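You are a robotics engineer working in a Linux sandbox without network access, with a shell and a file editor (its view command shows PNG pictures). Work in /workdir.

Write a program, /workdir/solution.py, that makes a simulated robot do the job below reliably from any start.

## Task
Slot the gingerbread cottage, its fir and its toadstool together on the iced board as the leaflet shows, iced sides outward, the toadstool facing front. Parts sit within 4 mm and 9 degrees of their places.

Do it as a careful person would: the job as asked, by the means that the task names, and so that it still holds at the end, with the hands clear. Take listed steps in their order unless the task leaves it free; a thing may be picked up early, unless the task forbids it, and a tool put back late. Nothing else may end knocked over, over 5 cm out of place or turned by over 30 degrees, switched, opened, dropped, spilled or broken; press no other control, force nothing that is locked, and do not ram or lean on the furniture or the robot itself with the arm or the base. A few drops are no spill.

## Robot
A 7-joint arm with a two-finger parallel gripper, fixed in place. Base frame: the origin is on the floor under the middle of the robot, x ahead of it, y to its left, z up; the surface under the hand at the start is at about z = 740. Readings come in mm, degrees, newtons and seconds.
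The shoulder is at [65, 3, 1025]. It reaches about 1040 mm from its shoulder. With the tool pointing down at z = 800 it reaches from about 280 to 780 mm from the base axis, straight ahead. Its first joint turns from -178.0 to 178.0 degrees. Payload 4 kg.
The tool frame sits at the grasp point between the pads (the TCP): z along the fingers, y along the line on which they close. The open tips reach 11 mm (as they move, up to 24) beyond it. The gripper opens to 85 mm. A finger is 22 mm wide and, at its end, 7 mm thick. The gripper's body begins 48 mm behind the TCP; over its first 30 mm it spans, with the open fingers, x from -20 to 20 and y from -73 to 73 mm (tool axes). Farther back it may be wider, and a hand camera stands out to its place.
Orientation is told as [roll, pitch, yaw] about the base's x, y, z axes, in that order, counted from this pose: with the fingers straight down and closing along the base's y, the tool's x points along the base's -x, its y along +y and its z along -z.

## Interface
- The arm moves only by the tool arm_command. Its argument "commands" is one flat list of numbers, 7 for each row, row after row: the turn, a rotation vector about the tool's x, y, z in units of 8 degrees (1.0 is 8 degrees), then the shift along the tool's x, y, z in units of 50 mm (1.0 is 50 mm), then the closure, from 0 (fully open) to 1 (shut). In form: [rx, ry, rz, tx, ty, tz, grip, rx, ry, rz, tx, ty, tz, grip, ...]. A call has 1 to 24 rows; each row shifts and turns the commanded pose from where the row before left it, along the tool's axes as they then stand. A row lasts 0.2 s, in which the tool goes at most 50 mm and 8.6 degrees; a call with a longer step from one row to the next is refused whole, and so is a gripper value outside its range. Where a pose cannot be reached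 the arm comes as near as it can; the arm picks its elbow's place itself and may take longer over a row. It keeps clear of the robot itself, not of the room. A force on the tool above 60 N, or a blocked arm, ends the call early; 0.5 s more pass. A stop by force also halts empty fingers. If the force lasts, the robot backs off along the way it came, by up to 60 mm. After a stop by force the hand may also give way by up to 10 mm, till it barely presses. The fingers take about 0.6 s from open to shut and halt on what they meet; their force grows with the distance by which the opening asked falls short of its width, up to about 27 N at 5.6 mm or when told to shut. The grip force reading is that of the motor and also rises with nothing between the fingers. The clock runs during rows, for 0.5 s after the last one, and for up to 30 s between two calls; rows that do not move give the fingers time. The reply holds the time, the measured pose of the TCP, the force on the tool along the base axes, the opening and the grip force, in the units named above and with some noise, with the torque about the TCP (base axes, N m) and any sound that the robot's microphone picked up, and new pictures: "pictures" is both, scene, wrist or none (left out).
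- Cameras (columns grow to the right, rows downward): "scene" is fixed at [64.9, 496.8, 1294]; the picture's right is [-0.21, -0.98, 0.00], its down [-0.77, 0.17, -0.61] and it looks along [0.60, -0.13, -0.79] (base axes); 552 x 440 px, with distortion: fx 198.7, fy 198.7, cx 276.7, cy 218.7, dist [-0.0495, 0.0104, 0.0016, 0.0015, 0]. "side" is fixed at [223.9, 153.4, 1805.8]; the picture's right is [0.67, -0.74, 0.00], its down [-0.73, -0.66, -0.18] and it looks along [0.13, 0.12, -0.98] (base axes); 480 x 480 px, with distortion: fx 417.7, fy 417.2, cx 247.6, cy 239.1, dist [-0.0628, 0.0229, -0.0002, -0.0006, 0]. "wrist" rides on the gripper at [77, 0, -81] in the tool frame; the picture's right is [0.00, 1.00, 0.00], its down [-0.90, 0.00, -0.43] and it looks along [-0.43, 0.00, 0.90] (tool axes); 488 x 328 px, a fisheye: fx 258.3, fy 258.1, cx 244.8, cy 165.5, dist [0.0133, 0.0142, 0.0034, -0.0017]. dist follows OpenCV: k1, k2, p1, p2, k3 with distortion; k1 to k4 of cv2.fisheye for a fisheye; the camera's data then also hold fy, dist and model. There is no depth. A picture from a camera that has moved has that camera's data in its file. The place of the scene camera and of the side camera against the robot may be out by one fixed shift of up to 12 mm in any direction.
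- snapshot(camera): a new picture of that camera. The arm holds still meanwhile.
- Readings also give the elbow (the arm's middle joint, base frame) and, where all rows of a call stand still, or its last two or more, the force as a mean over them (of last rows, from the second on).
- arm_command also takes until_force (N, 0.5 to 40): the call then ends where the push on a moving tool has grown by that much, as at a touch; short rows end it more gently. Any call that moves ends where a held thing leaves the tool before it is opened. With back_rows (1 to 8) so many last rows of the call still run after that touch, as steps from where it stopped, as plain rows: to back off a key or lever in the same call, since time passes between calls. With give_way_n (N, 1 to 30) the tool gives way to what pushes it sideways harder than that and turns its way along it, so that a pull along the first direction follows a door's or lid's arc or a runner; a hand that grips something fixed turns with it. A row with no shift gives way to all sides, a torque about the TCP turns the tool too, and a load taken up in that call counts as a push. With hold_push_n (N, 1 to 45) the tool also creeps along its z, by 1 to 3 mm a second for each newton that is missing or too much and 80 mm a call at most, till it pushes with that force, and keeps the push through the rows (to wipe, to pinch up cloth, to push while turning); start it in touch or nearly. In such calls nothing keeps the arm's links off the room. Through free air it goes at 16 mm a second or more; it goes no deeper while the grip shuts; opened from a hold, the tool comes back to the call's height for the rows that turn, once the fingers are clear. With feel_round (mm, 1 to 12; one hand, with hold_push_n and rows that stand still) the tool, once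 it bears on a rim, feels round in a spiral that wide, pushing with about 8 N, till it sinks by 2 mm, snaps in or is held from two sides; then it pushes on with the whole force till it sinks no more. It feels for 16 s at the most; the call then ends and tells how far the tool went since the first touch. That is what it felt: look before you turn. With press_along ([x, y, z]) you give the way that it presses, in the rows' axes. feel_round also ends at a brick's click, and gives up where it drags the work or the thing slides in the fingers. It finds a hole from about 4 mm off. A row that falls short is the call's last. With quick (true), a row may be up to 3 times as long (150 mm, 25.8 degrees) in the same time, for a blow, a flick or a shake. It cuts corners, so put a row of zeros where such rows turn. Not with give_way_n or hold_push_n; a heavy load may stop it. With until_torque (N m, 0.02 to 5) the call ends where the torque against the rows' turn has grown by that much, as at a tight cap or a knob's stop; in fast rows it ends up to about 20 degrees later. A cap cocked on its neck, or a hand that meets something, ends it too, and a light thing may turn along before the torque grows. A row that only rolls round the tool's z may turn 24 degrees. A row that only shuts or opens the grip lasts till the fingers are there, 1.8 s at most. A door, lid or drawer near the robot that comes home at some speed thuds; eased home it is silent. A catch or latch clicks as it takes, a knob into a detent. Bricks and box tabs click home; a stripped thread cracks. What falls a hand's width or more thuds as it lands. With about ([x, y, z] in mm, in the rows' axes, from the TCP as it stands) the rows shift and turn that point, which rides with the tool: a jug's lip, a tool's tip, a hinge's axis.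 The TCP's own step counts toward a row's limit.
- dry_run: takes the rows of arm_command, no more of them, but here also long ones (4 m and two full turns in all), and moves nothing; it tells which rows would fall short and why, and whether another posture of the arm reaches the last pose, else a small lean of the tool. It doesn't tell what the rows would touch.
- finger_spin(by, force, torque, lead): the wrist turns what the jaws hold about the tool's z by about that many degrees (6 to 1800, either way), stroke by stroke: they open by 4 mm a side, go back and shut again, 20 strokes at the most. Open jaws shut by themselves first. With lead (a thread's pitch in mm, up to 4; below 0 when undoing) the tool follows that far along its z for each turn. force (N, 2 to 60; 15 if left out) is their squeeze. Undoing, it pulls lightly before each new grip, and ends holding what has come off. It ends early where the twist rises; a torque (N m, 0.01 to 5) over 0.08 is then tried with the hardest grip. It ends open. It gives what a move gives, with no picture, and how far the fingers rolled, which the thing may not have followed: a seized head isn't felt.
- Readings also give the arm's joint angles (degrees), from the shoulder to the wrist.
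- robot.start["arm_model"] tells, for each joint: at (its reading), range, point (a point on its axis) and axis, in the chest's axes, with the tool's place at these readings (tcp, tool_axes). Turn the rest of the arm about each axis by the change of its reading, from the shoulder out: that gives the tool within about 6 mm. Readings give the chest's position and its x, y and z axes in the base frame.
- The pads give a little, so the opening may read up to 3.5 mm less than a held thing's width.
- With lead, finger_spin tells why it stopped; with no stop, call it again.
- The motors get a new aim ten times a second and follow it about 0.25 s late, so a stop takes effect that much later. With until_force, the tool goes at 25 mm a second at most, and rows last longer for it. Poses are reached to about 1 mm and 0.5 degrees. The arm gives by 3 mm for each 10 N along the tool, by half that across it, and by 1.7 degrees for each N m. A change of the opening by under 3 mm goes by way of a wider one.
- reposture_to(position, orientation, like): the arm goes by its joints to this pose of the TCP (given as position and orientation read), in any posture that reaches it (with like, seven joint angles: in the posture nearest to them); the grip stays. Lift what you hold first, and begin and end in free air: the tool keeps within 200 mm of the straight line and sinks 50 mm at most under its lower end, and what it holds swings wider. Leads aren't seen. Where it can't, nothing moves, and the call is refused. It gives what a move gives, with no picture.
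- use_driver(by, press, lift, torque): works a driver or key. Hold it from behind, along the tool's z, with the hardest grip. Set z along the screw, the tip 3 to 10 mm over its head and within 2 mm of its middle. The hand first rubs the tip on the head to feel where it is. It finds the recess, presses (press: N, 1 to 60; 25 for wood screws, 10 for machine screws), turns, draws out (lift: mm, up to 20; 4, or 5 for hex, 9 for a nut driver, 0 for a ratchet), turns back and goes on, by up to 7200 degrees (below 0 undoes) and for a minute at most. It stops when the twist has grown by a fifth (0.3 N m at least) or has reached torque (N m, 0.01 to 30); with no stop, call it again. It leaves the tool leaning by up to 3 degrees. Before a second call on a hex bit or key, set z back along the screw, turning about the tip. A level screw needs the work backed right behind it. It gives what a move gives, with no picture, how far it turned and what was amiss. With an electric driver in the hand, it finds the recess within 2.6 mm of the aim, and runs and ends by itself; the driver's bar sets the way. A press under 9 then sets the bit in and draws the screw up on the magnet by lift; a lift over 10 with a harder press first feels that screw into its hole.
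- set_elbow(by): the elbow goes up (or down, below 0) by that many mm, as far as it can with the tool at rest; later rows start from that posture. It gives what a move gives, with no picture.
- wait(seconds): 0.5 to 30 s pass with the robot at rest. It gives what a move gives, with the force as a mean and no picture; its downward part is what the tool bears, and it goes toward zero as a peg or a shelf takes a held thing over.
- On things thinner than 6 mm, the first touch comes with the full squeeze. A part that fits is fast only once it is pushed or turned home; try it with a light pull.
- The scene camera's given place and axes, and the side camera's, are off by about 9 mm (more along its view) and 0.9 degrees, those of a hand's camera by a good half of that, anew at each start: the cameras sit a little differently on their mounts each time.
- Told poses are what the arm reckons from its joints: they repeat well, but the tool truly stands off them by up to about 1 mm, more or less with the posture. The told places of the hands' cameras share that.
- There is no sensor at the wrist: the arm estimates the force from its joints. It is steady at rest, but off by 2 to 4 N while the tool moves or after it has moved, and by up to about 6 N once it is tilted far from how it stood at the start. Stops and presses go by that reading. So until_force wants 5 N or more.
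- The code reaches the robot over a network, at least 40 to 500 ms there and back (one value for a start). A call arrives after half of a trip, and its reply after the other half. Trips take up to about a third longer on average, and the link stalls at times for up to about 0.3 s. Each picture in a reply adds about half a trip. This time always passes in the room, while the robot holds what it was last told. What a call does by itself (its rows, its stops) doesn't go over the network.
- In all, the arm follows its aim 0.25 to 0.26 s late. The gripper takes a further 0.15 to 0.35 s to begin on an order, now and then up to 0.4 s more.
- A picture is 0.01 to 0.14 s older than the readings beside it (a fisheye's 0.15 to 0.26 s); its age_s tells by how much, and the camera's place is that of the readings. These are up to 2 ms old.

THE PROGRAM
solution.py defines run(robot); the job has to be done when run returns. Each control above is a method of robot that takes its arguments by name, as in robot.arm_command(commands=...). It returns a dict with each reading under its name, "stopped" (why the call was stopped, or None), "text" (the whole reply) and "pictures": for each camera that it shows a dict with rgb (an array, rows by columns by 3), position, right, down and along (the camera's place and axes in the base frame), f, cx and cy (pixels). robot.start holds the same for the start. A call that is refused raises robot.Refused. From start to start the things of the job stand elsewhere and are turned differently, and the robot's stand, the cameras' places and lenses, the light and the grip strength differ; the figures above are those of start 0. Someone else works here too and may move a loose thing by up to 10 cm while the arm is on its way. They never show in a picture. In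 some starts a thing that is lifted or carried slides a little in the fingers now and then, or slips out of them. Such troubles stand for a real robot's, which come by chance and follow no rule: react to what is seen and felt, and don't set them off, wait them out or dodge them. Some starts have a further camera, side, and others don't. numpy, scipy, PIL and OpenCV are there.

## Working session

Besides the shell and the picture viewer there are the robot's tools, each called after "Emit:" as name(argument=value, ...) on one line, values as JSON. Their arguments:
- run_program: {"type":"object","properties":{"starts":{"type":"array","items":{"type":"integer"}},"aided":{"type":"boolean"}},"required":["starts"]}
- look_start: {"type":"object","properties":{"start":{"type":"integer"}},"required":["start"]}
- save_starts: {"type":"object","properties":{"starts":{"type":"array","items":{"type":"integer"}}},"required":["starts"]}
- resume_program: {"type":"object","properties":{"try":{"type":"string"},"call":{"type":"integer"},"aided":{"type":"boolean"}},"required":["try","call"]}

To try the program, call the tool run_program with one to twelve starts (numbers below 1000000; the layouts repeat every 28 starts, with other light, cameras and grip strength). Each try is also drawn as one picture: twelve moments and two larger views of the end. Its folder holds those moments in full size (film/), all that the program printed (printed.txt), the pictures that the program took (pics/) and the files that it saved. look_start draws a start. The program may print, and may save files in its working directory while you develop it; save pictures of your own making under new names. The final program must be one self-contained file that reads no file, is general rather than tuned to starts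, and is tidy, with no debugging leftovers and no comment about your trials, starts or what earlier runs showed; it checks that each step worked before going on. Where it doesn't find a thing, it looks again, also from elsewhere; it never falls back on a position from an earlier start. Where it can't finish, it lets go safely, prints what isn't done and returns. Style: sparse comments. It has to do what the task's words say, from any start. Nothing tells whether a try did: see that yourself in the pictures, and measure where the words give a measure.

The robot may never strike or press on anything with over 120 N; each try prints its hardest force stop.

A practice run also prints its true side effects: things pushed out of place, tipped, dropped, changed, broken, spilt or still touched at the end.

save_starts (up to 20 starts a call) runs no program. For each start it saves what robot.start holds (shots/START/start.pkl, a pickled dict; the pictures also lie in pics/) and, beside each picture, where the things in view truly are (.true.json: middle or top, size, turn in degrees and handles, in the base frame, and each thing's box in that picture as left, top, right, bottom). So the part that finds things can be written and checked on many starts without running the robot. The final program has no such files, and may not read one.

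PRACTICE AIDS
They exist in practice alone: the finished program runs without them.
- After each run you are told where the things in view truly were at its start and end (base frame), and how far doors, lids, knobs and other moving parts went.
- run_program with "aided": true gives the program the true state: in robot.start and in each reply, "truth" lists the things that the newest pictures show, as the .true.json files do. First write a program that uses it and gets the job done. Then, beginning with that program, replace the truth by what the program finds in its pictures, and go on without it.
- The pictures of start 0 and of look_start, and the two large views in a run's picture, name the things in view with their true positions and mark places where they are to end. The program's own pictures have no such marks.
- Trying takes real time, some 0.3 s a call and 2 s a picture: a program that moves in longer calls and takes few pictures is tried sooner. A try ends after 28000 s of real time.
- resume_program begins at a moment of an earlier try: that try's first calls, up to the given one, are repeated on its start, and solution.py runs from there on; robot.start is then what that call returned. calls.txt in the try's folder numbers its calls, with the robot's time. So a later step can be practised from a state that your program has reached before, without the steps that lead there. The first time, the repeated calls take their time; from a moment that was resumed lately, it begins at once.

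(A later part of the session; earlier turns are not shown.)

```bash
cd /workdir; cat dev/sum.py; cat dev/brief.py; python dev/sum.py 022; python dev/brief.py 022_start68 8 | cut -c1-260 | head -120
```

```text
import sys,re,glob
for d in sorted(glob.glob('/workdir/runs/'+sys.argv[1]+'*'),key=lambda d:(d.split('_')[0],int(d.split('start')[-1]))):
    t=open(d+'/out.txt').read(); o=[]; 
    for k,s in enumerate(re.split(r'(?m)^(?===)',t)):
        name=s.split('call')[0][3:].strip().replace(' panel','').replace(' roll','').replace('pointed fir','pfir').replace('short fir','sfir').replace('toadstool','toad') if k else 'S'
        f=''
        for l in s.split('\n'):
            if 'BLOCKED' in l: f+='B'
            elif 'REGRIP' in l: f+='R'
            elif 'TROUBLE' in l: f+='<'+l.split('TROUBLE')[1].strip()[-45:].replace('; the commanded pose is now the measured one','')+'>' if 'left the' not in l else '<LOST>'
            elif 'heard' in l: f+='('+re.search(r'heard: ([^\']*)',l)[1]+')'
            elif 'tight route' in l: f+='t'
            elif 'RESULT' in l: f+='='+re.search(r'\[ *([\d.]+)',l)[1][:3]
        o.append(f'{k}{name}{f}')
    print(d.split('/')[-1],*o,'EXC '+t.strip().split('\n')[-2] if 'Traceback' in t else '',t.strip().split('\n')[-1])
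import sys,re,glob
f=glob.glob('/workdir/runs/'+sys.argv[1]+'/out.txt')[0]; secs=re.split(r'(?m)^(?===)',open(f).read())
pick=[int(x) for x in sys.argv[2].split(',')] if len(sys.argv)>2 and sys.argv[2]!='-' else range(1,len(secs))
drop=sys.argv[3] if len(sys.argv)>3 else 'find '
for k in pick:
    pic=''; hs=[]
    for l in secs[k].split('\n'):
        l=l.strip()
        if not l or re.search(drop,l): continue
        if l.startswith('[pic'): pic='#'+l.split()[1]+' '; continue
        if l.startswith('h '): hs.append(l.split()[1]+':'+l.split()[4].strip(']')); continue
        if hs: print(' '.join(hs)); hs=[]
        print(pic+re.sub(r'(?<![\d])0\.(?=\d)','.',re.sub(r' +',' ',l)).replace('[ ','[').replace(' ]',']')[:200]); pic=''
022_start57 0S 1aside 2wallBR=0.4 3wall=0.7 4gable=0.6 5gable=0.4 6roof(thud)<LOST> 7roof<the roof panel has moved> 8roof< the row's line, as far along as the tool got> 9roof=0.4 10roof=0.5 11wafer=0.2 12sfir=0.9 13pfir=0.8 14toad=0.9  cpu 46 pics 147
022_start59 0S EXC  cpu 0 pics 0
022_start68 0S 1wall=0.6 2wall=0.2 3gable=0.5 4gable=0.7 5roof=0.5 6roof=0.9 7wafer=1.0 8sfirBRBRBRBRBRBRBRBRB<the short fir does not go into its place> 9sfir=0.4 10pfir=0.6 11toad=0.9  cpu 45 pics 169
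022_start69 0S 1wall=0.4 2wall=0.5 3gable=0.6 4gable=0.6 5roof=0.1 6roof=1.0 7wafer<the wafer roll has moved> 8wafer=0.2 9sfir=0.8 10pfir=1.1 11toad=1.2  cpu 44 pics 129
022_start74 0S 1wall=0.4 2wallBR=0.4 3gable=0.4 4gable=0.6 5roof=0.4 6roof=0.2 7wafer=0.6 8sfir=1.0 9pfir=0.8 10toadRBRBRBRBRBR=0.9  cpu 43 pics 159
022_start77 0S 1aside 2wall=0.6 3wall=0.7 4gable=0.9 5gable=0.8 6roof=1.3 7roof=0.8 8wafer=0.4 9sfir=0.9 10pfir=0.8 11toadBRBRBRBRBRBRBRBRB<the toadstool does not go into its place> 12toadBRBR=1.4  cpu 48 pics 191
022_start78 0S EXC  cpu 0 pics 0
022_start79 0S 1wall=0.7 2wall=1.1 3gable=0.9 4gable=1.1 5roof=1.1 6roof=1. 7wafer<the wafer roll has moved> 8wafer<the fingers got no hold of the wafer roll> 9wafer=0.5 10sfirBR=1.2 11pfir=1.2 12toad=1.3  cpu 43 pics 133
== short fir call 328
#89 base short rack .84 [-.27 -.24 -.16 .03 .03 -.03]
refit short fir 2 .81 [.28 -.15 .57 -.28 .01 -.17]
plan 1.9 pick [16. 662. 811. -51. -0. -0.] put [55. 630. 808. 5. -0. 0.]
#90 refit short fir 1 .88 [.53 .02 .27 -.1 -.9 .04]
refit short fir 3 .78 [-.5 -.06 .02 -.14 .46 -.06]
settle 1 [.2 -.14 -.41]
squeeze 6.4 6.9 .3 .1
squeeze 6.4 6.9 3.9 3.5
#92 stayed .96
base board .96 [-.25 .43 -.08 -0. .02 .02]
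gauge .58 [-.02 .02 -.01 .02 -0. .04] 6.9 3.6
gauge .74 [-.11 -.4 -.36 .66 0. 1.23] 6.9 3.6
#93 base board .96 [0. -.09 -.14 .01 .03 -.01]
settle 4 [.27 .14 .36]
10.0:-0.8 8.0:1.4 6.0:1.4
#94 stayed .16 SLID
BLOCKED
#95 base board .94 [-.02 -.04 .12 -.01 -.01 -.05]
REGRIP
squeeze 6.4 6.9 4.7 4.8
#96 gauge .66 [-.56 -.05 .01 .06 -0. .09] 6.9 4.8
#97 stayed .87
base board .96 [.19 .03 .03 -0. 0. .04]
gauge .65 [-.04 .05 -0. -.02 -0. .07] 6.9 5.0
#98 base board .96 [-.15 -.08 -0. .02 -0. .01]
settle 2 [.21 .01 .03]
10.0:1.1 8.0:3.6 6.0:4.3
#99 stayed .08 SLID
BLOCKED
#100 base board .97 [.06 .21 -.07 .01 .01 .03]
REGRIP
squeeze 6.4 6.9 4.6 4.7
#101 gauge .69 [-.39 -.08 -.02 .03 0. .07] 6.9 4.7
#102 stayed .98
base board .95 [.15 -.1 .05 0. -0. -.01]
gauge .78 [-.01 .07 -0. -.05 -0. .06] 6.9 4.5
#103 base board .95 [-.24 -.15 -.01 .01 0. .01]
settle 2 [-.27 .04 -.15]
10.0:0.5 8.0:3.8 6.0:4.4
#104 stayed .22 SLID
BLOCKED
#105 base board .95 [.33 -.14 0. -.01 -0. -.05]
REGRIP
squeeze 6.4 6.9 4.1 3.8
#106 gauge .68 [-.95 -.1 .01 .04 -0. .03] 6.9 3.8
#107 stayed .92
base board .97 [-.23 .24 -.01 -0. .01 .01]
gauge .74 [-.04 .08 -.02 -.03 0. .05] 6.9 4.0
#108 base board .96 [-0. -.05 .04 0. -.01 .01]
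settle 7 [.02 -.13 -.03]
10.0:1.3 8.0:4.0 6.0:4.8
#109 stayed .53 SLID
BLOCKED
#110 base board .97 [-.06 -.05 -.06 0. .02 -.05]
REGRIP
squeeze 6.4 6.9 3.9 4.4
#111 gauge .71 [.11 -.06 -.01 .03 0. .06] 6.9 4.4
#112 stayed .98
base board .96 [.05 -.05 .02 -.01 0. .02]
gauge .73 [-.03 .01 -.02 -.08 0. .03] 6.9 4.6
#113 base board .94 [-.02 .08 .02 0. -0. -0.]
settle 6 [-.29 -.1 .2]
10.0:0.3 8.0:2.2 6.0:5.4
#114 stayed .60
4.2:5.3 2.3:5.9 0.5:5.7
#115 stayed .16 SLID
BLOCKED
#116 base board .97 [-.14 .19 -.03 -0. .01 .03]
REGRIP
squeeze 6.4 6.9 4.7 4.8
#117 gauge .71 [.02 -.12 -.02 -.01 0. -.03] 6.9 4.8
#118 stayed 1.00
base board .96 [.16 -.16 -.03 -.01 .01 -.01]
gauge .77 [0. .05 0. -.08 -0. -.02] 6.9 4.7
#119 base board .96 [-.18 -.23 .13 -.01 -.02 .04]
settle 3 [-.11 -.16 -.16]
10.0:0.9 8.0:3.2 6.0:4.4
#120 stayed .13 SLID
BLOCKED
#121 base board .96 [.23 .27 -.08 -0. .02 -.04]
REGRIP
squeeze 6.4 6.9 4.2 5.1
#122 gauge .67 [.12 -.08 .01 .03 -0. -.01] 6.9 5.1
#123 stayed .91
base board .96 [-.2 -.08 .1 .01 -.01 -.02]
gauge .66 [-.06 .05 -.01 -.04 -0. -0.] 6.9 5.2
#124 base board .94 [.19 -.11 -.04 .01 0. .03]
settle 4 [-.23 .12 -.08]
10.0:0.5 8.0:2.8 6.0:3.0
#125 stayed .07 SLID
BLOCKED
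#126 base board .96 [.21 .14 -.04 .01 .01 -.03]
REGRIP
squeeze 6.4 6.9 4.7 4.4
#127 gauge .71 [-.52 -.03 .01 .03 -0. -0.] 6.9 4.4
#128 stayed .97
base board .96 [-.16 .2 -.02 -0. -0. -.01]
gauge .65 [-.03 .04 .01 -.05 -0. .01] 6.9 4.6
#129 base board .95 [-.04 -.2 -.02 .01 -.01 -0.]
settle 2 [-.15 .17 -.14]
10.0:0.1 8.0:3.1 6.0:5.5
#130 stayed .12 SLID
BLOCKED
#131 base board .96 [.28 .05 -.08 0. .01 .04]
REGRIP
squeeze 6.4 6.9 5.2 4.4
#132 gauge .66 [.44 -.06 -.01 .02 0. -.01] 6.9 4.4
#133 stayed 1.00
base board .96 [-.15 .08 .05 -0. -.01 -.04]
gauge .65 [-.01 .04 -0. -.06 0. -.01] 6.9 4.7
#134 base board .94 [-.25 .04 .03 .01 -.01 .03]
settle 5 [.05 .15 .89]
10.0:2.8 8.0:5.7 6.0:6.5
#135 stayed .12 SLID
BLOCKED
TROUBLE the short fir does not go into its place
settle 1 [.1 -.35 -.52]
```

```bash
cd /workdir/dev; cat show.py; python show.py 022_start68 91 92 93 94 97 98 -c 3 -s 4 --crop 190,60,300,220
```

```text
from lib import *
import argparse
ap=argparse.ArgumentParser(); ap.add_argument('run'); ap.add_argument('k',nargs='+',type=int); ap.add_argument('-c',type=int,default=2); ap.add_argument('-s',type=float,default=1.6); ap.add_argument('--crop',default=''); ap.add_argument('-n',action='store_true')
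a=ap.parse_args(); V=load2(a.run)
save([draw(V[k],[] if a.n else V[k].things,a.s,mask=not a.n,crop=[int(x) for x in a.crop.split(',')] if a.crop else None,label=k) for k in a.k],a.c)
```

View /tmp/m.png

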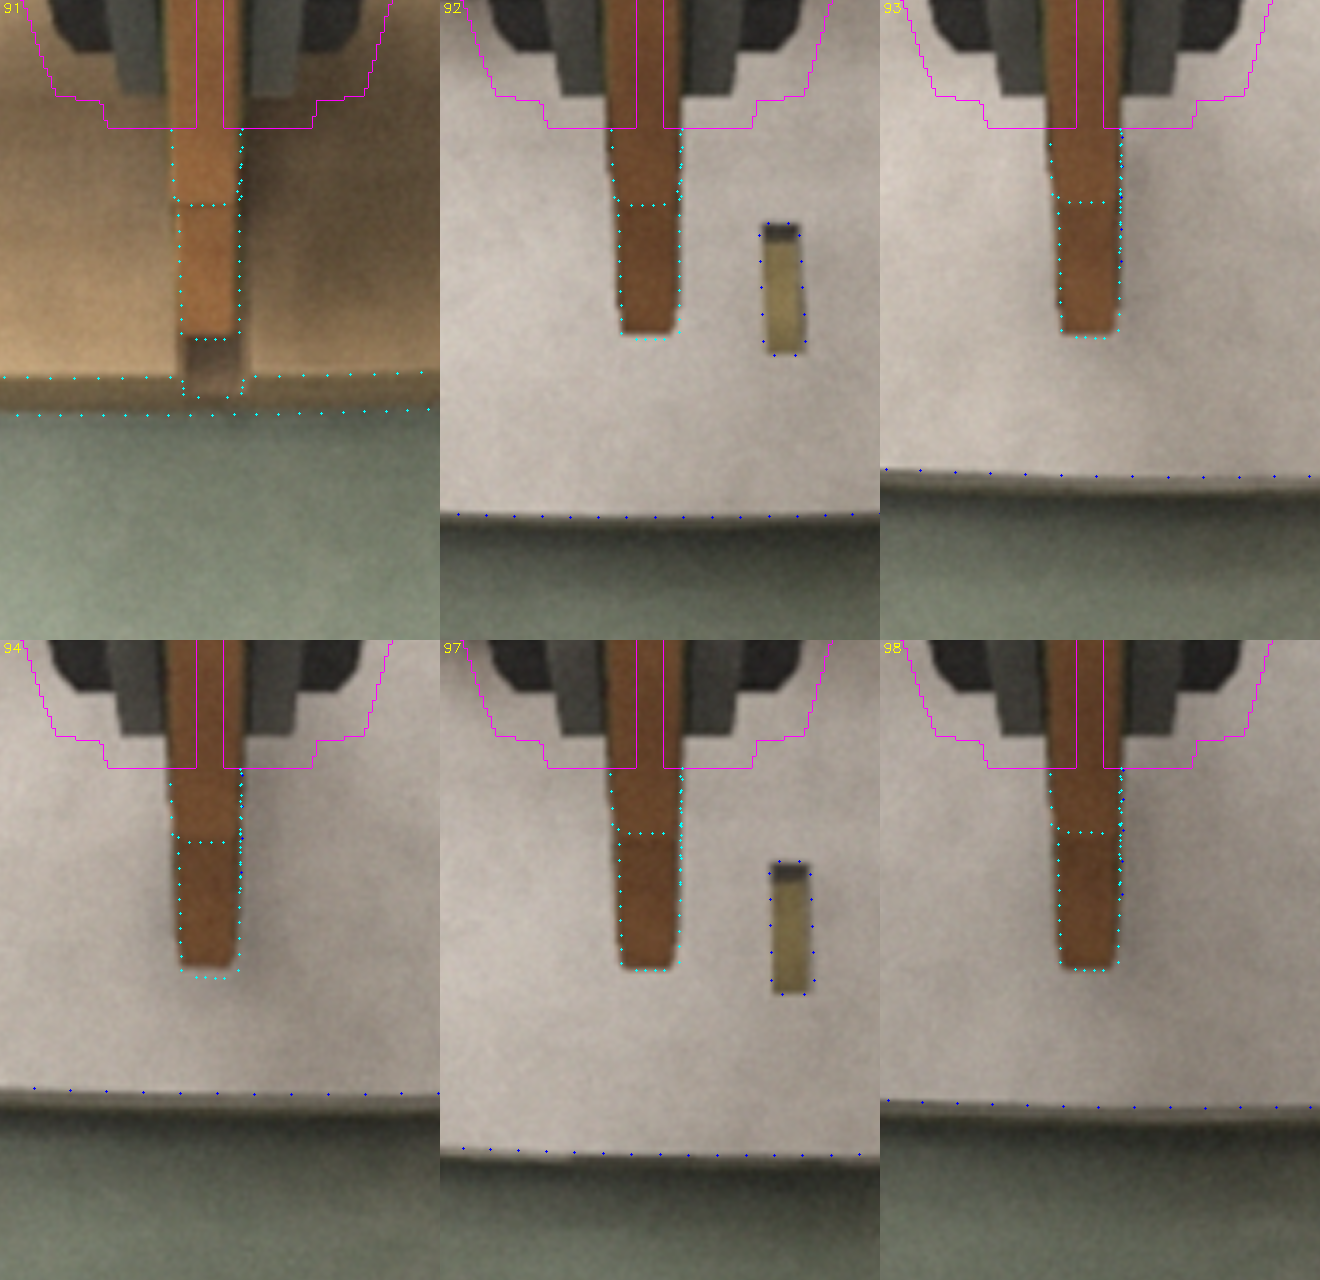

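```bash
cd /workdir; python dev/brief.py 022_start74 10 'find |base board|squeeze|REGRIP|BLOCKED' | cut -c1-200 | head -70;  python dev/brief.py 022_start77 11,12 'find |base board|squeeze|REGRIP|BLOCKED' | cut -c1-200 | head -130
```

```text
== toadstool call 443
#115 base short rack .8 [-.62 -.25 -.36 .04 -.06 .01]
refit toadstool 2 .87 [-.05 -.07 .2 -.56 -.21 -.02]
plan .0 pick [10. 542. 804. -55. -0. 0.] put [48. 530. 801. 2. -0. 0.]
#116 refit toadstool 1 .94 [-.18 -.01 -.48 .42 -.24 .04]
refit toadstool 3 .83 [.2 -.1 .13 -.16 0. .1]
settle 0 [-.14 -.34 -1.43]
#118 stayed .55 SLID
#119 gauge .84 [-.93 .3 .01 .16 -0. .14] 6.8 3.8
#120 stayed 1.00
gauge .93 [-.04 .11 -0. .19 -0. .08] 6.8 3.5
#121 settle 4 [.24 -.16 -.1]
10.0:1.2 8.0:1.3 6.0:0.7
#122 stayed 1.00
4.2:1.4 2.3:1.3 0.5:0.8
#123 stayed .36 SLID
#125 gauge .95 [-.66 -.04 .01 .08 -0. .03] 6.8 4.2
#126 stayed .91
gauge .92 [-0. .07 .01 .08 -0. .04] 6.8 3.9
#127 settle 4 [-.04 -.1 -.42]
10.0:-0.2 8.0:-0.4 6.0:-0.1
#128 stayed .91
4.2:0.2 2.3:0.1 0.5:0.9
#129 stayed .54 SLID
#131 gauge .97 [-.63 -.06 .01 .07 -0. .01] 6.8 4.4
#132 stayed .74
gauge .97 [-.04 .09 -0. .03 -0. .02] 6.8 3.6
#133 settle 3 [.04 -.04 .5]
10.0:0.9 8.0:1.3 6.0:1.5
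#134 stayed 1.00
4.2:1.5 2.3:1.4 0.5:1.3
#135 stayed .27 SLID
#137 gauge .94 [.28 -.02 0. .06 -.01 .02] 6.8 3.8
#138 stayed 1.00
gauge .97 [-.03 .06 -0. -.01 -0. -.01] 6.8 3.4
#139 settle 9 [.15 .04 .66]
10.0:1.6 8.0:1.8 6.0:1.7
#140 stayed 1.00
4.2:1.5 2.3:2.1 0.5:1.5
#141 stayed .54 SLID
#143 gauge .97 [.63 -.04 .01 .02 -0. -0.] 7.2 3.8
#144 stayed 1.00
gauge .97 [-.03 .02 0. -.01 -0. -.01] 6.8 4.9
#145 settle 5 [-.07 .07 -.28]
10.0:0.6 8.0:0.3 6.0:1.1
#146 stayed 1.00
4.2:1.7 2.3:1.6 0.5:2.7
#147 stayed .36 SLID
#149 gauge .75 [1.01 0. -.01 .02 -0. -0.] 6.8 4.8
#150 stayed 1.00
gauge .83 [.02 .02 -0. -.01 -0. -.02] 6.8 3.8
#151 settle 7 [.04 .09 .11]
10.0:1.0 8.0:1.1 6.0:1.3
#152 stayed 1.00
4.2:0.9 2.3:1.4 0.5:1.1
#153 stayed 1.00
#155 refit toadstool 2 .84 [-.12 -.79 .9 -.6 -.1 -.19]
RESULT toadstool [.99 .64] [-.12 -.79 .9 -.6 -.1 -.19]
#158 cpu 43 pics 159
== toadstool call 424
#115 base short rack .81 [.27 .21 .16 .07 -0. .02]
refit toadstool 2 .88 [.02 .14 .67 -.67 .12 -.08]
plan .0 pick [9. 537. 806. -49. -0. -0.] put [67. 572. 803. 64. -0. -0.]
#116 refit toadstool 1 .88 [-.28 .03 1.08 -1.12 -.62 .04]
refit toadstool 3 .81 [.08 -.05 .17 -.36 .58 -.09]
settle 1 [-.71 .1 -.61]
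#118 stayed .80
gauge .86 [-.02 .08 .01 .15 -0. .07] 6.9 4.4
#119 settle 6 [-.04 -.11 -.73]
10.0:0.8 8.0:1.1 6.0:1.2
#120 stayed 1.00
4.2:1.2 2.3:0.8 0.5:0.8
#121 stayed .55 SLID
#123 gauge .81 [-.03 .06 0. .05 -0. .04] 6.9 3.9
#124 stayed 1.00
gauge .89 [-.01 -0. .01 .05 -0. .02] 6.9 4.4
#125 settle 8 [-.06 -.2 .25]
10.0:0.3 8.0:1.0 6.0:1.0
#126 stayed .41 SLID
#128 gauge .85 [.55 .05 0. .02 -.01 .03] 6.9 3.8
#129 stayed 1.00
gauge .81 [-.03 -.04 -0. .06 -0. .01] 6.9 3.9
#130 settle 2 [-.13 -.15 .65]
10.0:0.4 8.0:0.7 6.0:1.2
#131 stayed .43 SLID
#133 gauge .77 [-.33 -.03 -0. .01 0. 0.] 6.9 3.9
#134 stayed .98
gauge .79 [-.05 .01 -.01 .04 -0. .02] 6.9 4.0
#135 settle 2 [-.07 -.18 .2]
10.0:0.7 8.0:4.0 6.0:4.8
#136 stayed .99
4.2:4.6 2.3:3.8 0.5:3.7
#137 stayed .17 SLID
#139 gauge .83 [.04 .03 0. -.02 -0. 0.] 6.9 3.9
#140 stayed .97
gauge .78 [-.03 -.05 -.01 .02 -0. -.01] 6.9 4.1
#141 settle 5 [-.13 -.17 .14]
10.0:-0.3 8.0:0.1 6.0:0.0
#142 stayed .14 SLID
#144 gauge .79 [-.36 .08 0. -.03 -0. .01] 6.9 4.5
#145 stayed .94
gauge .87 [-.04 -.05 -.01 .03 -0. -0.] 6.9 4.3
#146 settle 8 [.22 -.08 -.43]
10.0:1.2 8.0:4.5 6.0:5.1
#147 stayed .83
4.2:5.0 2.3:4.3 0.5:4.2
#148 stayed .45 SLID
#150 gauge .83 [.68 -0. 0. -.01 -.01 -.01] 6.9 4.0
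#151 stayed .92
gauge .77 [-.05 -.01 -.01 .02 -.01 0.] 6.9 4.2
#152 settle 3 [.02 .06 -.55]
10.0:1.9 8.0:4.6 6.0:5.4
#153 stayed .04 SLID
#155 gauge .75 [.5 -.02 -0. -.01 -0. -0.] 6.9 4.3
#156 stayed .85
gauge .89 [-.04 .01 -.02 -.01 -0. -0.] 6.9 4.3
#157 settle 7 [-.18 .18 .08]
10.0:1.3 8.0:3.6 6.0:7.5
#158 stayed .80
4.2:4.9 2.3:4.4 0.5:4.5
#159 stayed .38 SLID
#161 gauge .84 [.63 .03 0. -.01 -0. .01] 6.9 4.2
#162 stayed .92
gauge .82 [-.06 -.03 -.01 .02 -0. -0.] 6.9 3.9
#163 settle 3 [.33 -.04 .5]
10.0:1.4 8.0:4.1 6.0:4.4
#164 stayed .78
4.2:4.9 2.3:3.9 0.5:4.6
#165 stayed .49 SLID
TROUBLE the toadstool does not go into its place
settle 2 [-.26 -.25 -.2]
== toadstool call 663
#167 base short rack .81 [-.94 -.03 -.44 .06 -.1 0.]
refit toadstool 2 .88 [.65 -.22 -.68 1.53 .13 -.21]
plan .0 pick [9. 536. 806. -49. 0. 0.] put [67. 571. 803. 64. -0. -0.]
#168 refit toadstool 1 .81 [-.06 -0. .02 .29 -.22 .03]
refit toadstool 3 .84 [.04 .03 -.01 -.31 .04 -.03]
settle 0 [-.62 -.19 .07]
#170 stayed .76
gauge .78 [-.02 .13 0. .1 -0. .07] 6.9 5.0
#171 settle 15 [.4 .34 -.05]
10.0:0.8 8.0:3.1 6.0:4.6
#172 stayed .99
4.2:5.2 2.3:5.2 0.5:5.4
#173 stayed .35 SLID
#175 gauge .87 [.56 .04 -0. -.01 -.01 .01] 6.9 4.6
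#176 stayed .89
gauge .8 [-.03 -.02 -0. .03 -0. .01] 6.9 4.6
#177 settle 8 [.09 .07 .47]
10.0:1.2 8.0:4.2 6.0:4.5
#178 stayed .85
4.2:4.2 2.3:4.3 0.5:4.2
#179 stayed .15 SLID
#181 gauge .86 [-.31 .01 0. .03 -0. .02] 6.9 4.6
#182 stayed .91
gauge .8 [-.03 -.01 -0. .05 -0. .02] 6.9 4.7
#183 settle 5 [-.05 -.2 -.03]
10.0:0.9 8.0:0.9 6.0:1.2
#184 stayed 1.00
4.2:0.9 2.3:1.0 0.5:0.3
#185 stayed .59
#187 refit toadstool 2 .79 [-.53 -1.26 1.16 -1.08 -.01 -.15]
RESULT toadstool [1.48 1.09] [-.53 -1.26 1.16 -1.08 -.01 -.15]
#190 cpu 48 pics 191
```

```bash
cd /workdir; cat > dev/t_force.py <<'E'
import re,glob,sys,numpy as np,collections
np.set_printoptions(precision=1,suppress=True,linewidth=220)
R=collections.defaultdict(list)
for d in sorted(sum((glob.glob(f'runs/{p}*') for p in sys.argv[1:]),[])):
    name=None; seq=[]; st=[]
    for l in open(d+'/out.txt'):
        s=l.strip()
        if s.startswith('=='): name=s[3:].split(' call')[0]
        if s.startswith('h '):
            m=re.match(r'h (\S+) \[(.*?)\] (\S+)',s); seq.append([float(m[1]),*map(float,m[2].split(',')),float(m[3])])
        elif s.startswith('stayed') and seq: st.append(s.split()[1])
        elif seq and ('BLOCKED' in s or 'RESULT' in s or 'TROUBLE' in s):
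            a=np.array(seq); R[name].append((d[5:],s[:7],a,st)); seq=[]; st=[]
for name,v in R.items():
    print('##',name)
    for d,s,a,st in v:
        f=a[:,3]-a[0,3]
        if name in('roof panel','wafer roll'): continue
        print(d[:3],d[9:],s[0],'g%.1f'%a[:,4].mean(),'f0 %.1f'%a[0,3],' '.join('%.1f'%x for x in f[1:]),*st)
E
python dev/t_force.py 020 022
```

```text
## wall
020 1 R g2.6 f0 0.2 0.0 0.5 0.1 0.3 -0.6 0.97 0.76
020 1 R g2.6 f0 -0.9 0.2 0.4 -0.4 -0.3 0.3 0.97 0.99
020 19 R g1.6 f0 -1.1 0.0 0.5 0.6 0.8 0.4 0.62 0.62
020 19 B g2.7 f0 -0.8 3.1 3.4 0.37
020 19 B g2.7 f0 -0.4 3.2 3.5 3.5 3.7 3.5 0.71 0.22
020 19 R g2.7 f0 -0.4 -0.3 -0.1 0.2 0.1 -0.3 0.94 0.99
020 4 R g4.3 f0 -0.7 -0.1 -0.6 -0.2 -1.7 -1.4 1.00 1.00
020 4 R g2.4 f0 -1.5 -0.2 0.3 -0.2 1.2 0.4 0.94 0.84
020 8 R g2.4 f0 0.8 0.8 0.0 1.2 0.7 0.7 1.00 1.00
020 8 R g1.9 f0 1.7 0.0 -0.6 0.3 -0.4 -0.4 1.00 1.00
022 57 B g3.2 f0 0.4 1.6 1.4 0.52
022 57 R g2.6 f0 -1.0 1.4 0.3 1.0 0.8 1.9 0.89 0.89
022 57 R g2.3 f0 0.2 -2.0 -1.3 -0.8 1.0 -0.5 0.99 0.78
022 68 R g5.2 f0 0.2 -0.2 1.4 2.4 2.3 0.9 0.99 0.91
022 68 R g3.8 f0 -1.0 0.6 1.6 2.1 1.9 1.8 1.00 0.99
022 69 R g2.6 f0 -0.2 -0.5 0.1 0.6 0.7 0.9 0.97 1.00
022 69 R g2.9 f0 0.4 -0.8 -0.5 -0.3 0.4 -0.2 0.95 0.91
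022 74 R g2.8 f0 0.2 1.2 1.8 1.4 1.5 1.1 0.99 0.75
022 74 B g2.9 f0 2.0 2.7 3.3 3.2 3.0 3.0 0.57 0.13
022 74 R g3.8 f0 1.8 -0.4 -0.2 0.1 -0.5 -1.2 0.96 0.99
022 77 R g3.5 f0 -0.1 -0.2 0.0 -0.1 -0.2 0.0 1.00 1.00
022 77 R g1.9 f0 1.0 -0.6 -0.6 -0.5 -0.4 -0.9 0.99 0.99
022 79 R g3.9 f0 0.3 -0.5 -0.7 -1.0 -0.9 -0.4 1.00 0.77
022 79 R g2.6 f0 -0.9 -0.7 -0.6 -0.5 -0.5 -0.6 0.97 1.00
## gable
020 1 R g1.7 f0 -0.9 1.1 1.0 0.5 0.1 0.0 -0.1 -0.3 -0.6 -0.4 -0.6 -0.8 -0.1 0.7 0.4 0.82 1.00
020 1 R g2.6 f0 -0.8 -1.0 0.2 -0.7 0.5 0.2 -0.5 -0.1 0.7 -0.2 0.4 -0.4 0.2 0.7 0.6 1.00 0.99
020 19 R g2.2 f0 0.2 0.1 0.7 0.6 0.7 0.4 0.1 -0.4 -0.6 -0.7 -0.5 0.0 0.3 0.2 0.4 1.00 0.99
020 19 R g2.5 f0 0.5 -0.1 -0.3 -0.3 0.0 -0.2 0.0 0.1 -0.3 -0.6 -0.7 -0.5 0.0 -0.2 0.2 1.00 0.98
020 4 R g3.2 f0 -0.9 -1.2 0.0 0.2 -0.4 -0.3 0.0 -0.3 -0.9 -0.1 0.5 -0.9 0.0 -0.1 0.6 1.00 1.00
020 4 R g4.1 f0 -1.1 0.0 0.0 1.6 -1.1 -2.0 -1.0 0.7 0.6 0.3 -0.8 0.6 0.1 -0.1 -0.8 1.00 1.00
020 8 R g3.1 f0 1.6 -0.2 0.0 0.9 1.1 1.1 1.7 1.2 1.3 0.6 0.4 0.6 -0.6 -0.4 -0.8 1.00 1.00
020 8 R g1.7 f0 1.9 -0.3 -0.1 -0.2 -1.5 0.0 0.5 1.0 1.2 1.0 1.0 0.9 0.8 0.1 -0.8 1.00 1.00
022 57 R g2.2 f0 -0.1 -0.1 -1.0 1.3 0.1 1.9 0.7 -0.7 0.3 0.6 -0.4 -1.2 0.4 0.9 -0.5 1.00 1.00
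022 57 R g2.3 f0 -0.1 1.3 -0.6 1.1 0.6 0.0 1.2 -0.4 0.9 -1.1 0.3 2.4 1.5 -0.2 1.0 0.99 1.00
022 68 R g2.7 f0 -1.0 1.4 1.3 2.2 2.2 2.4 0.4 0.1 0.2 1.7 2.3 2.8 1.3 1.1 1.7 1.00 1.00
022 68 R g5.5 f0 1.1 1.0 0.5 -0.7 -2.3 -0.2 0.3 0.1 -2.4 -1.7 -1.1 -0.5 -0.7 0.2 0.8 1.00 1.00
022 69 R g1.9 f0 -1.1 0.5 0.9 0.6 1.2 1.7 0.9 1.0 1.5 1.0 0.0 0.3 -0.2 0.4 0.8 1.00 1.00
022 69 R g2.8 f0 -0.5 0.3 0.4 0.8 0.0 0.9 0.5 0.0 0.1 -0.5 -0.4 -0.7 -0.6 -0.3 -0.8 1.00 1.00
022 74 R g2.7 f0 2.2 0.0 0.0 -0.5 -1.6 -1.4 -1.8 -1.8 -2.2 -2.5 -2.3 -1.7 -2.2 -2.0 -1.0 1.00 1.00
022 74 R g3.0 f0 0.9 0.3 -0.3 -0.8 -0.7 -0.3 -0.6 -0.4 -0.2 0.8 0.9 0.6 0.1 0.4 0.2 1.00 1.00
022 77 R g2.6 f0 -1.2 0.7 1.7 1.1 2.2 1.9 1.6 1.5 1.5 0.8 1.6 0.9 1.7 1.2 1.5 1.00 0.98
022 77 R g2.3 f0 0.7 -0.1 -0.4 0.1 -0.2 -0.1 -0.5 0.1 0.1 0.3 -0.3 -1.0 -0.8 -0.7 -0.6 0.81 0.99
022 79 R g3.1 f0 -0.2 -0.2 -0.4 -0.1 0.2 0.0 -0.4 -0.4 -0.4 -0.1 0.0 0.0 -0.2 -0.5 -0.2 1.00 1.00
022 79 R g2.6 f0 -0.5 0.3 0.7 0.2 -0.2 0.0 -0.5 -0.3 0.2 0.3 0.4 0.2 0.0 0.3 -0.3 1.00 1.00
## roof panel
## wafer roll
## short fir
020 19 B g2.6 f0 0.4 1.8 2.0 0.00
020 19 R g2.1 f0 1.3 0.1 0.1 -0.1 0.0 0.3 1.00 1.00
020 4 R g2.4 f0 -2.3 1.1 1.5 1.2 1.7 2.3 1.00 1.00
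020 8 R g1.6 f0 2.7 0.3 0.2 -0.1 -0.2 -0.2 1.00 1.00
022 57 R g2.8 f0 -0.6 1.2 0.0 1.4 1.7 0.2 1.00 1.00
022 68 B g3.7 f0 -0.8 2.2 2.2 0.16
022 68 B g4.5 f0 1.1 2.5 3.2 0.08
022 68 B g4.6 f0 0.5 3.3 3.9 0.22
022 68 B g4.5 f0 1.3 2.7 3.5 0.53
022 68 B g4.9 f0 0.3 1.9 5.1 5.0 5.6 5.4 0.60 0.16
022 68 B g4.7 f0 0.9 2.3 3.5 0.13
022 68 B g4.7 f0 0.5 2.3 2.5 0.07
022 68 B g4.9 f0 0.1 3.0 5.4 0.12
022 68 B g4.8 f0 2.8 2.9 3.7 0.12
022 68 R g4.3 f0 1.5 1.3 1.4 -0.5 -0.3 -0.2 0.83 0.99
022 69 R g2.6 f0 -1.0 0.3 1.4 1.2 1.0 0.7 1.00 1.00
022 74 R g4.0 f0 1.9 0.2 -0.2 -0.9 -0.1 -0.2 0.93 0.99
022 77 R g3.8 f0 0.1 0.8 4.0 0.6 -0.3 0.0 1.00 1.00
022 79 B g3.5 f0 -1.0 0.9 3.4 3.7 4.6 3.6 0.95 0.11
022 79 R g3.9 f0 -1.2 -0.1 0.2 0.2 0.4 -0.1 0.85 1.00
## pointed fir
020 19 R g2.0 f0 -0.3 0.1 0.4 0.2 0.3 0.6 0.5 1.0 0.6 0.8 0.7 0.1 -0.2 0.1 0.4 0.2 0.99 0.97
020 4 R g3.2 f0 -1.7 0.6 0.9 0.5 0.6 1.2 0.4 0.7 0.0 0.1 0.7 0.7 0.8 0.3 1.6 0.7 1.00 0.94
020 8 R g2.3 f0 2.4 0.2 0.1 -0.2 -0.3 -0.8 -0.2 0.9 1.0 0.8 1.1 1.3 0.4 1.5 1.6 1.6 0.95 0.99
022 57 R g1.8 f0 -0.4 3.1 2.2 -0.9 0.3 1.3 1.1 0.9 0.7 1.5 1.7 1.4 0.8 2.1 0.8 -0.3 1.00 1.00
022 68 R g3.2 f0 0.6 0.0 -0.5 -0.6 -1.1 -1.4 0.4 -0.1 0.3 1.4 1.8 0.1 -0.5 1.4 0.8 1.1 0.98 0.99
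022 69 R g2.8 f0 0.3 -0.2 0.4 -0.1 -0.4 -0.7 -1.0 -1.1 -0.5 -0.5 -0.6 -0.9 -1.1 -1.0 -0.9 -0.5 0.98 0.97
022 74 R g2.8 f0 2.3 0.1 -0.2 -0.2 -0.6 -0.7 0.1 0.3 -0.3 -0.7 -0.4 -0.4 -0.3 -0.6 -0.5 -0.2 0.90 0.97
022 77 R g2.2 f0 1.1 -0.3 0.1 0.5 1.0 1.1 0.1 0.4 0.3 -0.1 -0.1 -0.3 -0.9 0.4 -0.4 -0.4 0.98 1.00
022 79 R g4.1 f0 -0.5 -0.4 -0.2 0.5 0.2 0.4 0.2 0.2 0.1 -0.2 -0.6 -0.5 -0.3 0.1 0.3 -0.1 0.99 0.91
## toadstool
020 19 R g2.4 f0 0.2 0.4 0.3 0.0 0.1 0.2 1.00 0.57
020 4 R g2.0 f0 -2.3 0.5 0.8 0.6 1.9 0.3 0.96 0.80
020 8 B g3.5 f0 3.4 -0.2 -0.9 0.48
020 8 R g2.6 f0 2.3 -0.6 -0.4 -0.8 -1.3 -0.9 0.87 0.70
022 57 R g2.5 f0 2.6 -1.3 -2.1 -2.0 -2.1 -1.9 1.00 0.59
022 68 R g5.7 f0 3.0 -1.3 -1.7 -1.2 -0.2 -1.0 0.91 0.72
022 69 R g2.4 f0 -0.1 -0.4 0.7 0.0 -0.4 0.1 1.00 0.74
022 74 B g4.4 f0 1.2 0.1 -0.5 0.2 0.1 -0.4 1.00 0.36
022 74 B g4.0 f0 -0.2 -0.2 0.1 0.4 0.3 1.1 0.91 0.54
022 74 B g4.2 f0 0.9 0.4 0.6 0.6 0.5 0.4 1.00 0.27
022 74 B g3.6 f0 1.6 0.2 0.1 -0.1 0.5 -0.1 1.00 0.54
022 74 B g4.3 f0 0.6 -0.3 0.5 1.1 1.0 2.1 1.00 0.36
022 74 R g4.5 f0 1.0 0.1 0.3 -0.1 0.4 0.1 1.00 1.00
022 77 B g4.4 f0 0.8 0.3 0.4 0.4 0.0 0.0 1.00 0.55
022 77 B g4.4 f0 0.3 0.7 0.7 0.41
022 77 B g3.9 f0 0.4 0.3 0.8 0.43
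022 77 B g3.8 f0 0.7 3.3 4.1 3.9 3.1 3.0 0.99 0.17
022 77 B g4.4 f0 -0.3 0.4 0.3 0.14
022 77 B g4.2 f0 1.2 3.3 3.9 3.8 3.1 3.0 0.83 0.45
022 77 B g4.5 f0 1.9 2.7 3.5 0.04
022 77 B g3.9 f0 1.3 2.3 6.2 3.6 3.1 3.2 0.80 0.38
022 77 B g4.3 f0 1.4 2.7 3.0 3.5 2.5 3.2 0.78 0.49
022 77 B g5.2 f0 0.8 2.3 3.8 4.4 4.4 4.6 0.99 0.35
022 77 B g4.6 f0 1.2 3.0 3.3 3.0 3.1 3.0 0.85 0.15
022 77 R g4.7 f0 0.9 0.0 0.3 0.0 0.1 -0.6 1.00 0.59
022 79 R g3.8 f0 -0.6 0.3 0.6 0.6 0.8 0.8 1.00 0.79
```

```bash
cd /workdir/dev; python show.py 022_start77 117 118 120 121 134 135 136 137 -c 4 -s 3 --crop 190,40,300,220
```

```text
(no output)
```

View /tmp/m.png

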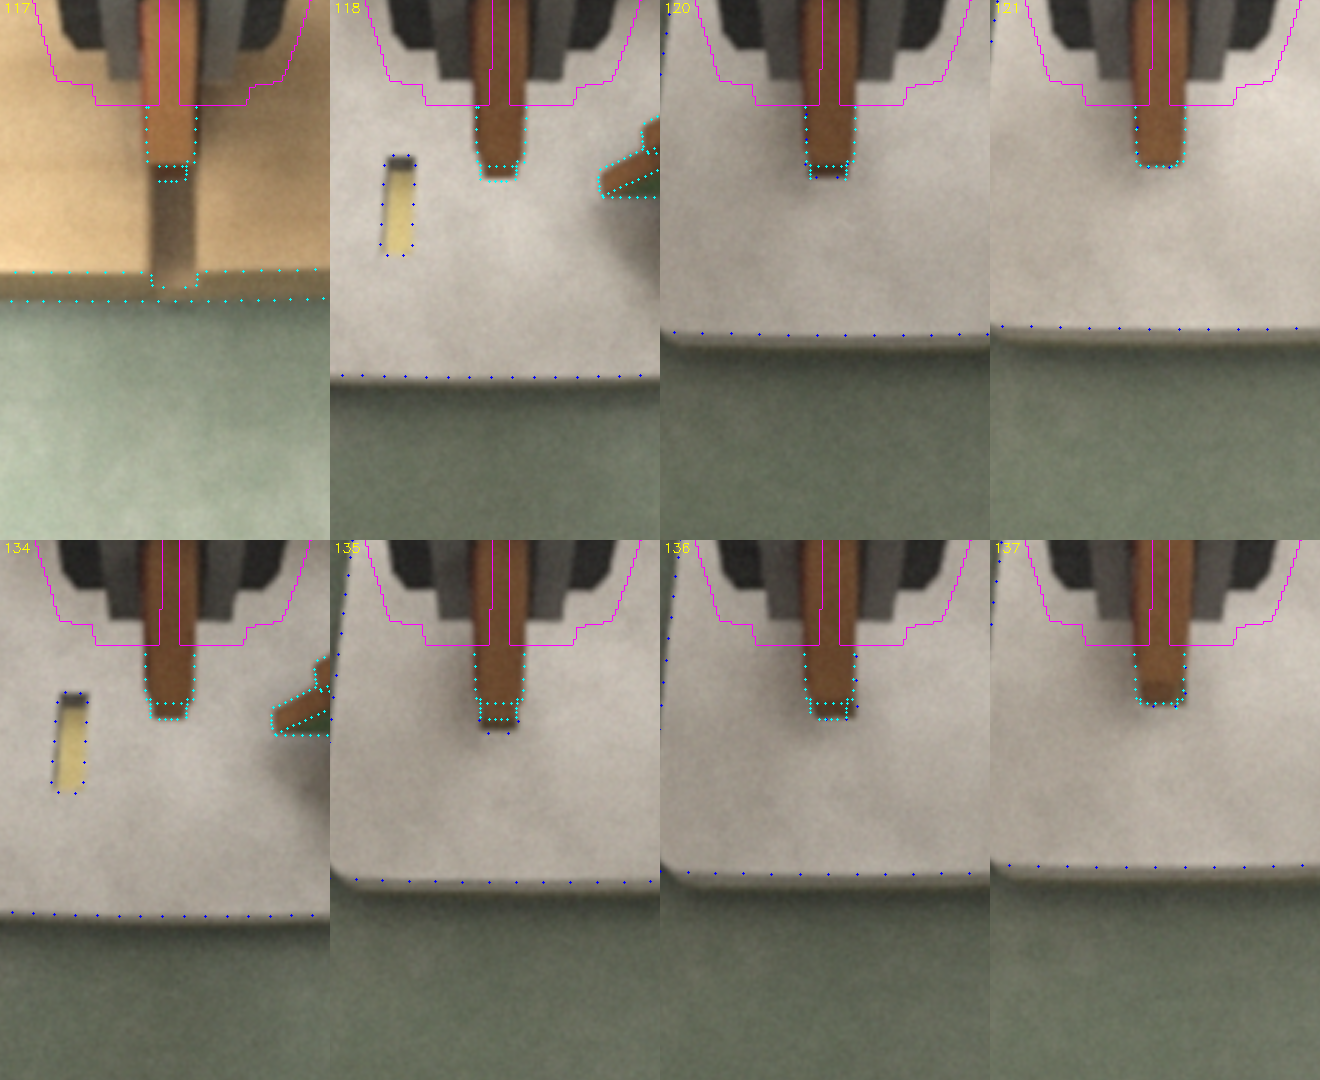

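```bash
cd /workdir/dev; python show.py 022_start77 117 118 120 121 134 135 136 137 -c 8 -s 4 --crop 227,0,267,120; cat lib.py | head -60; cat t_slide.py
```

```text
import glob,json,pickle,os,sys
for f in sorted(glob.glob('/workdir/src/p*.py')): exec(compile(open(f).read(),f,'exec'))
from PIL import Image
np.set_printoptions(suppress=True,precision=2,linewidth=200)
def load(d,mount=None):
    mount=np.zeros(6) if mount is None else mount
    P=json.load(open(d+'/pics.json')); F=sorted(glob.glob(d+'/pics/*_wrist.png'),key=lambda f:int(os.path.basename(f).split('_')[0]))[1:]
    V=[]; cast=np.zeros(2)
    for p,f in zip(P,F):
        j=json.load(open(f[:-3]+'json')); j['rgb']=np.array(Image.open(f).convert('RGB'))
        v=View(j,frame(*p['position'],*p['orientation'])@DOWN,p['width'],mount,cast); v.meta=p; V.append(v)
    cast[:]=table_tint(V[:8])
    return V,mount
NAMES={'iced cottage board':BOARD,'gingerbread wall':WALL,'gingerbread gable':GABLE,'gingerbread roof panel':ROOF,'wafer roll':WAFER,'toadstool biscuit':TOADSTOOL,'short fir biscuit':SHORT_FIR,'pointed fir biscuit':POINTED_FIR,'long biscuit rack':LONG_RACK,'short biscuit rack':SHORT_RACK,'cottage leaflet':LEAFLET}
def from_truth(T):
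    out=[]
    for t in T:
        s=NAMES.get(t['name']); x,y,z=t['centre']; a=t['yaw']
        if s is None: continue
        if s is BOARD: p=frame(x,y,756,yaw=a)
        elif s is ROOF: p=frame(x,y,743.5,yaw=a)
        elif s is WAFER: p=frame(x,y,z,yaw=a)
        elif s is LEAFLET: p=frame(x,y,740,yaw=a)@frame(y=-96,roll=62)
        elif s in (LONG_RACK,SHORT_RACK): p=frame(x,y,740,yaw=a+90)@UPRIGHT
        else: p=frame(x,y,750,yaw=a)@UPRIGHT
        out.append(Thing(s,p))
    return out
def draw(v,things,s=2,mask=True,crop=None,label=''):
    im=cv2.resize(v.rgb,None,fx=s,fy=s,interpolation=cv2.INTER_CUBIC)
    if mask:
        c,_=cv2.findContours(cv2.resize(v.clear,None,fx=s,fy=s,interpolation=cv2.INTER_NEAREST),cv2.RETR_LIST,cv2.CHAIN_APPROX_NONE); cv2.drawContours(im,c,-1,(255,0,255),1)
    for t in things:
        for p in Edges(t,v,things,2).pixels: cv2.circle(im,tuple(np.round((p+.5)*s-.5).astype(int).tolist()),1 if s>=2 else 0,(0,255,255) if t.shape is not BOARD else (0,0,255),-1)
    if crop: im=im[int(crop[1]*s):int(crop[3]*s),int(crop[0]*s):int(crop[2]*s)]
    im=np.ascontiguousarray(im[::-1,::-1]); cv2.putText(im,str(label),(3,12),0,.45,(255,255,0))
    return im
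def save(ims,c=3,f='/tmp/m.png'):
    h=max(i.shape[0] for i in ims);w=max(i.shape[1] for i in ims);c=min(c,len(ims))
    M=np.zeros((h*((len(ims)+c-1)//c),w*c,3),np.uint8)
    for k,i in enumerate(ims): M[k//c*h:k//c*h+i.shape[0],k%c*w:k%c*w+i.shape[1]]=i
    Image.fromarray(M).save(f)
SH={s.name:s for s in NAMES.values()}
def load2(d):
    d=glob.glob('/workdir/runs/'+d)[0] if not os.path.exists(d) else d
    L=json.load(open(d+'/looks.json')); V,m=load(d,np.array(L[-1]['mount']))
    for v,l in zip(V,L):
        v.things=[Thing(SH[n],np.array(p)) for n,p,h in l['things']]; v.held=next((t for t,x in zip(v.things,l['things']) if x[2]),None)
    return V
from lib import *
for run in sys.argv[1:]:
    V=load2(run)
    for k,v in enumerate(V):
        if v.held is None or v.held.shape not in PINCH: continue
        p=v.held
        if V[k-1].held is None:
            rel=inv(v.tool)@p.pose; ks=[k-1,k]; print(run,p.shape.name)
        else: ks=[k]
        for j in ks:
            v=V[j]; v.opening=6.7; v.mask_fingers(); e=Edges(Thing(p.shape,v.tool@rel),v,[],10)
            c=abs(e.local[:,2])<3; o,w=e.peaks(np.zeros(len(c)),2.5)
            U=np.unique(e.local[c,:2].round(1),axis=0)
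            if j==k-1: print('    ',*[str(u) for u in U])
            print('  ',j,*['%5.1f(%.1f)'%(np.median(o[m]),np.mean(w[m])) for u in U for m in [c&(norm(e.local[:,:2]-u,axis=1)<.2)]])
```

View /tmp/m.png

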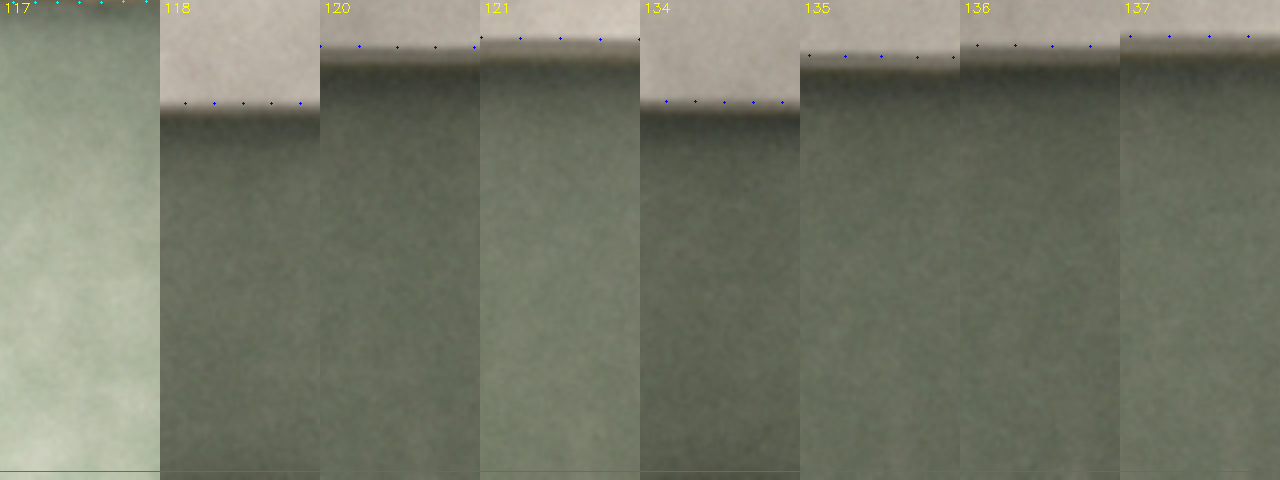

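```bash
cd /workdir/dev; python show.py 022_start77 117 118 120 121 134 135 136 137 -c 8 -s 4 --crop 224,150,264,310
```

```text
(no output)
```

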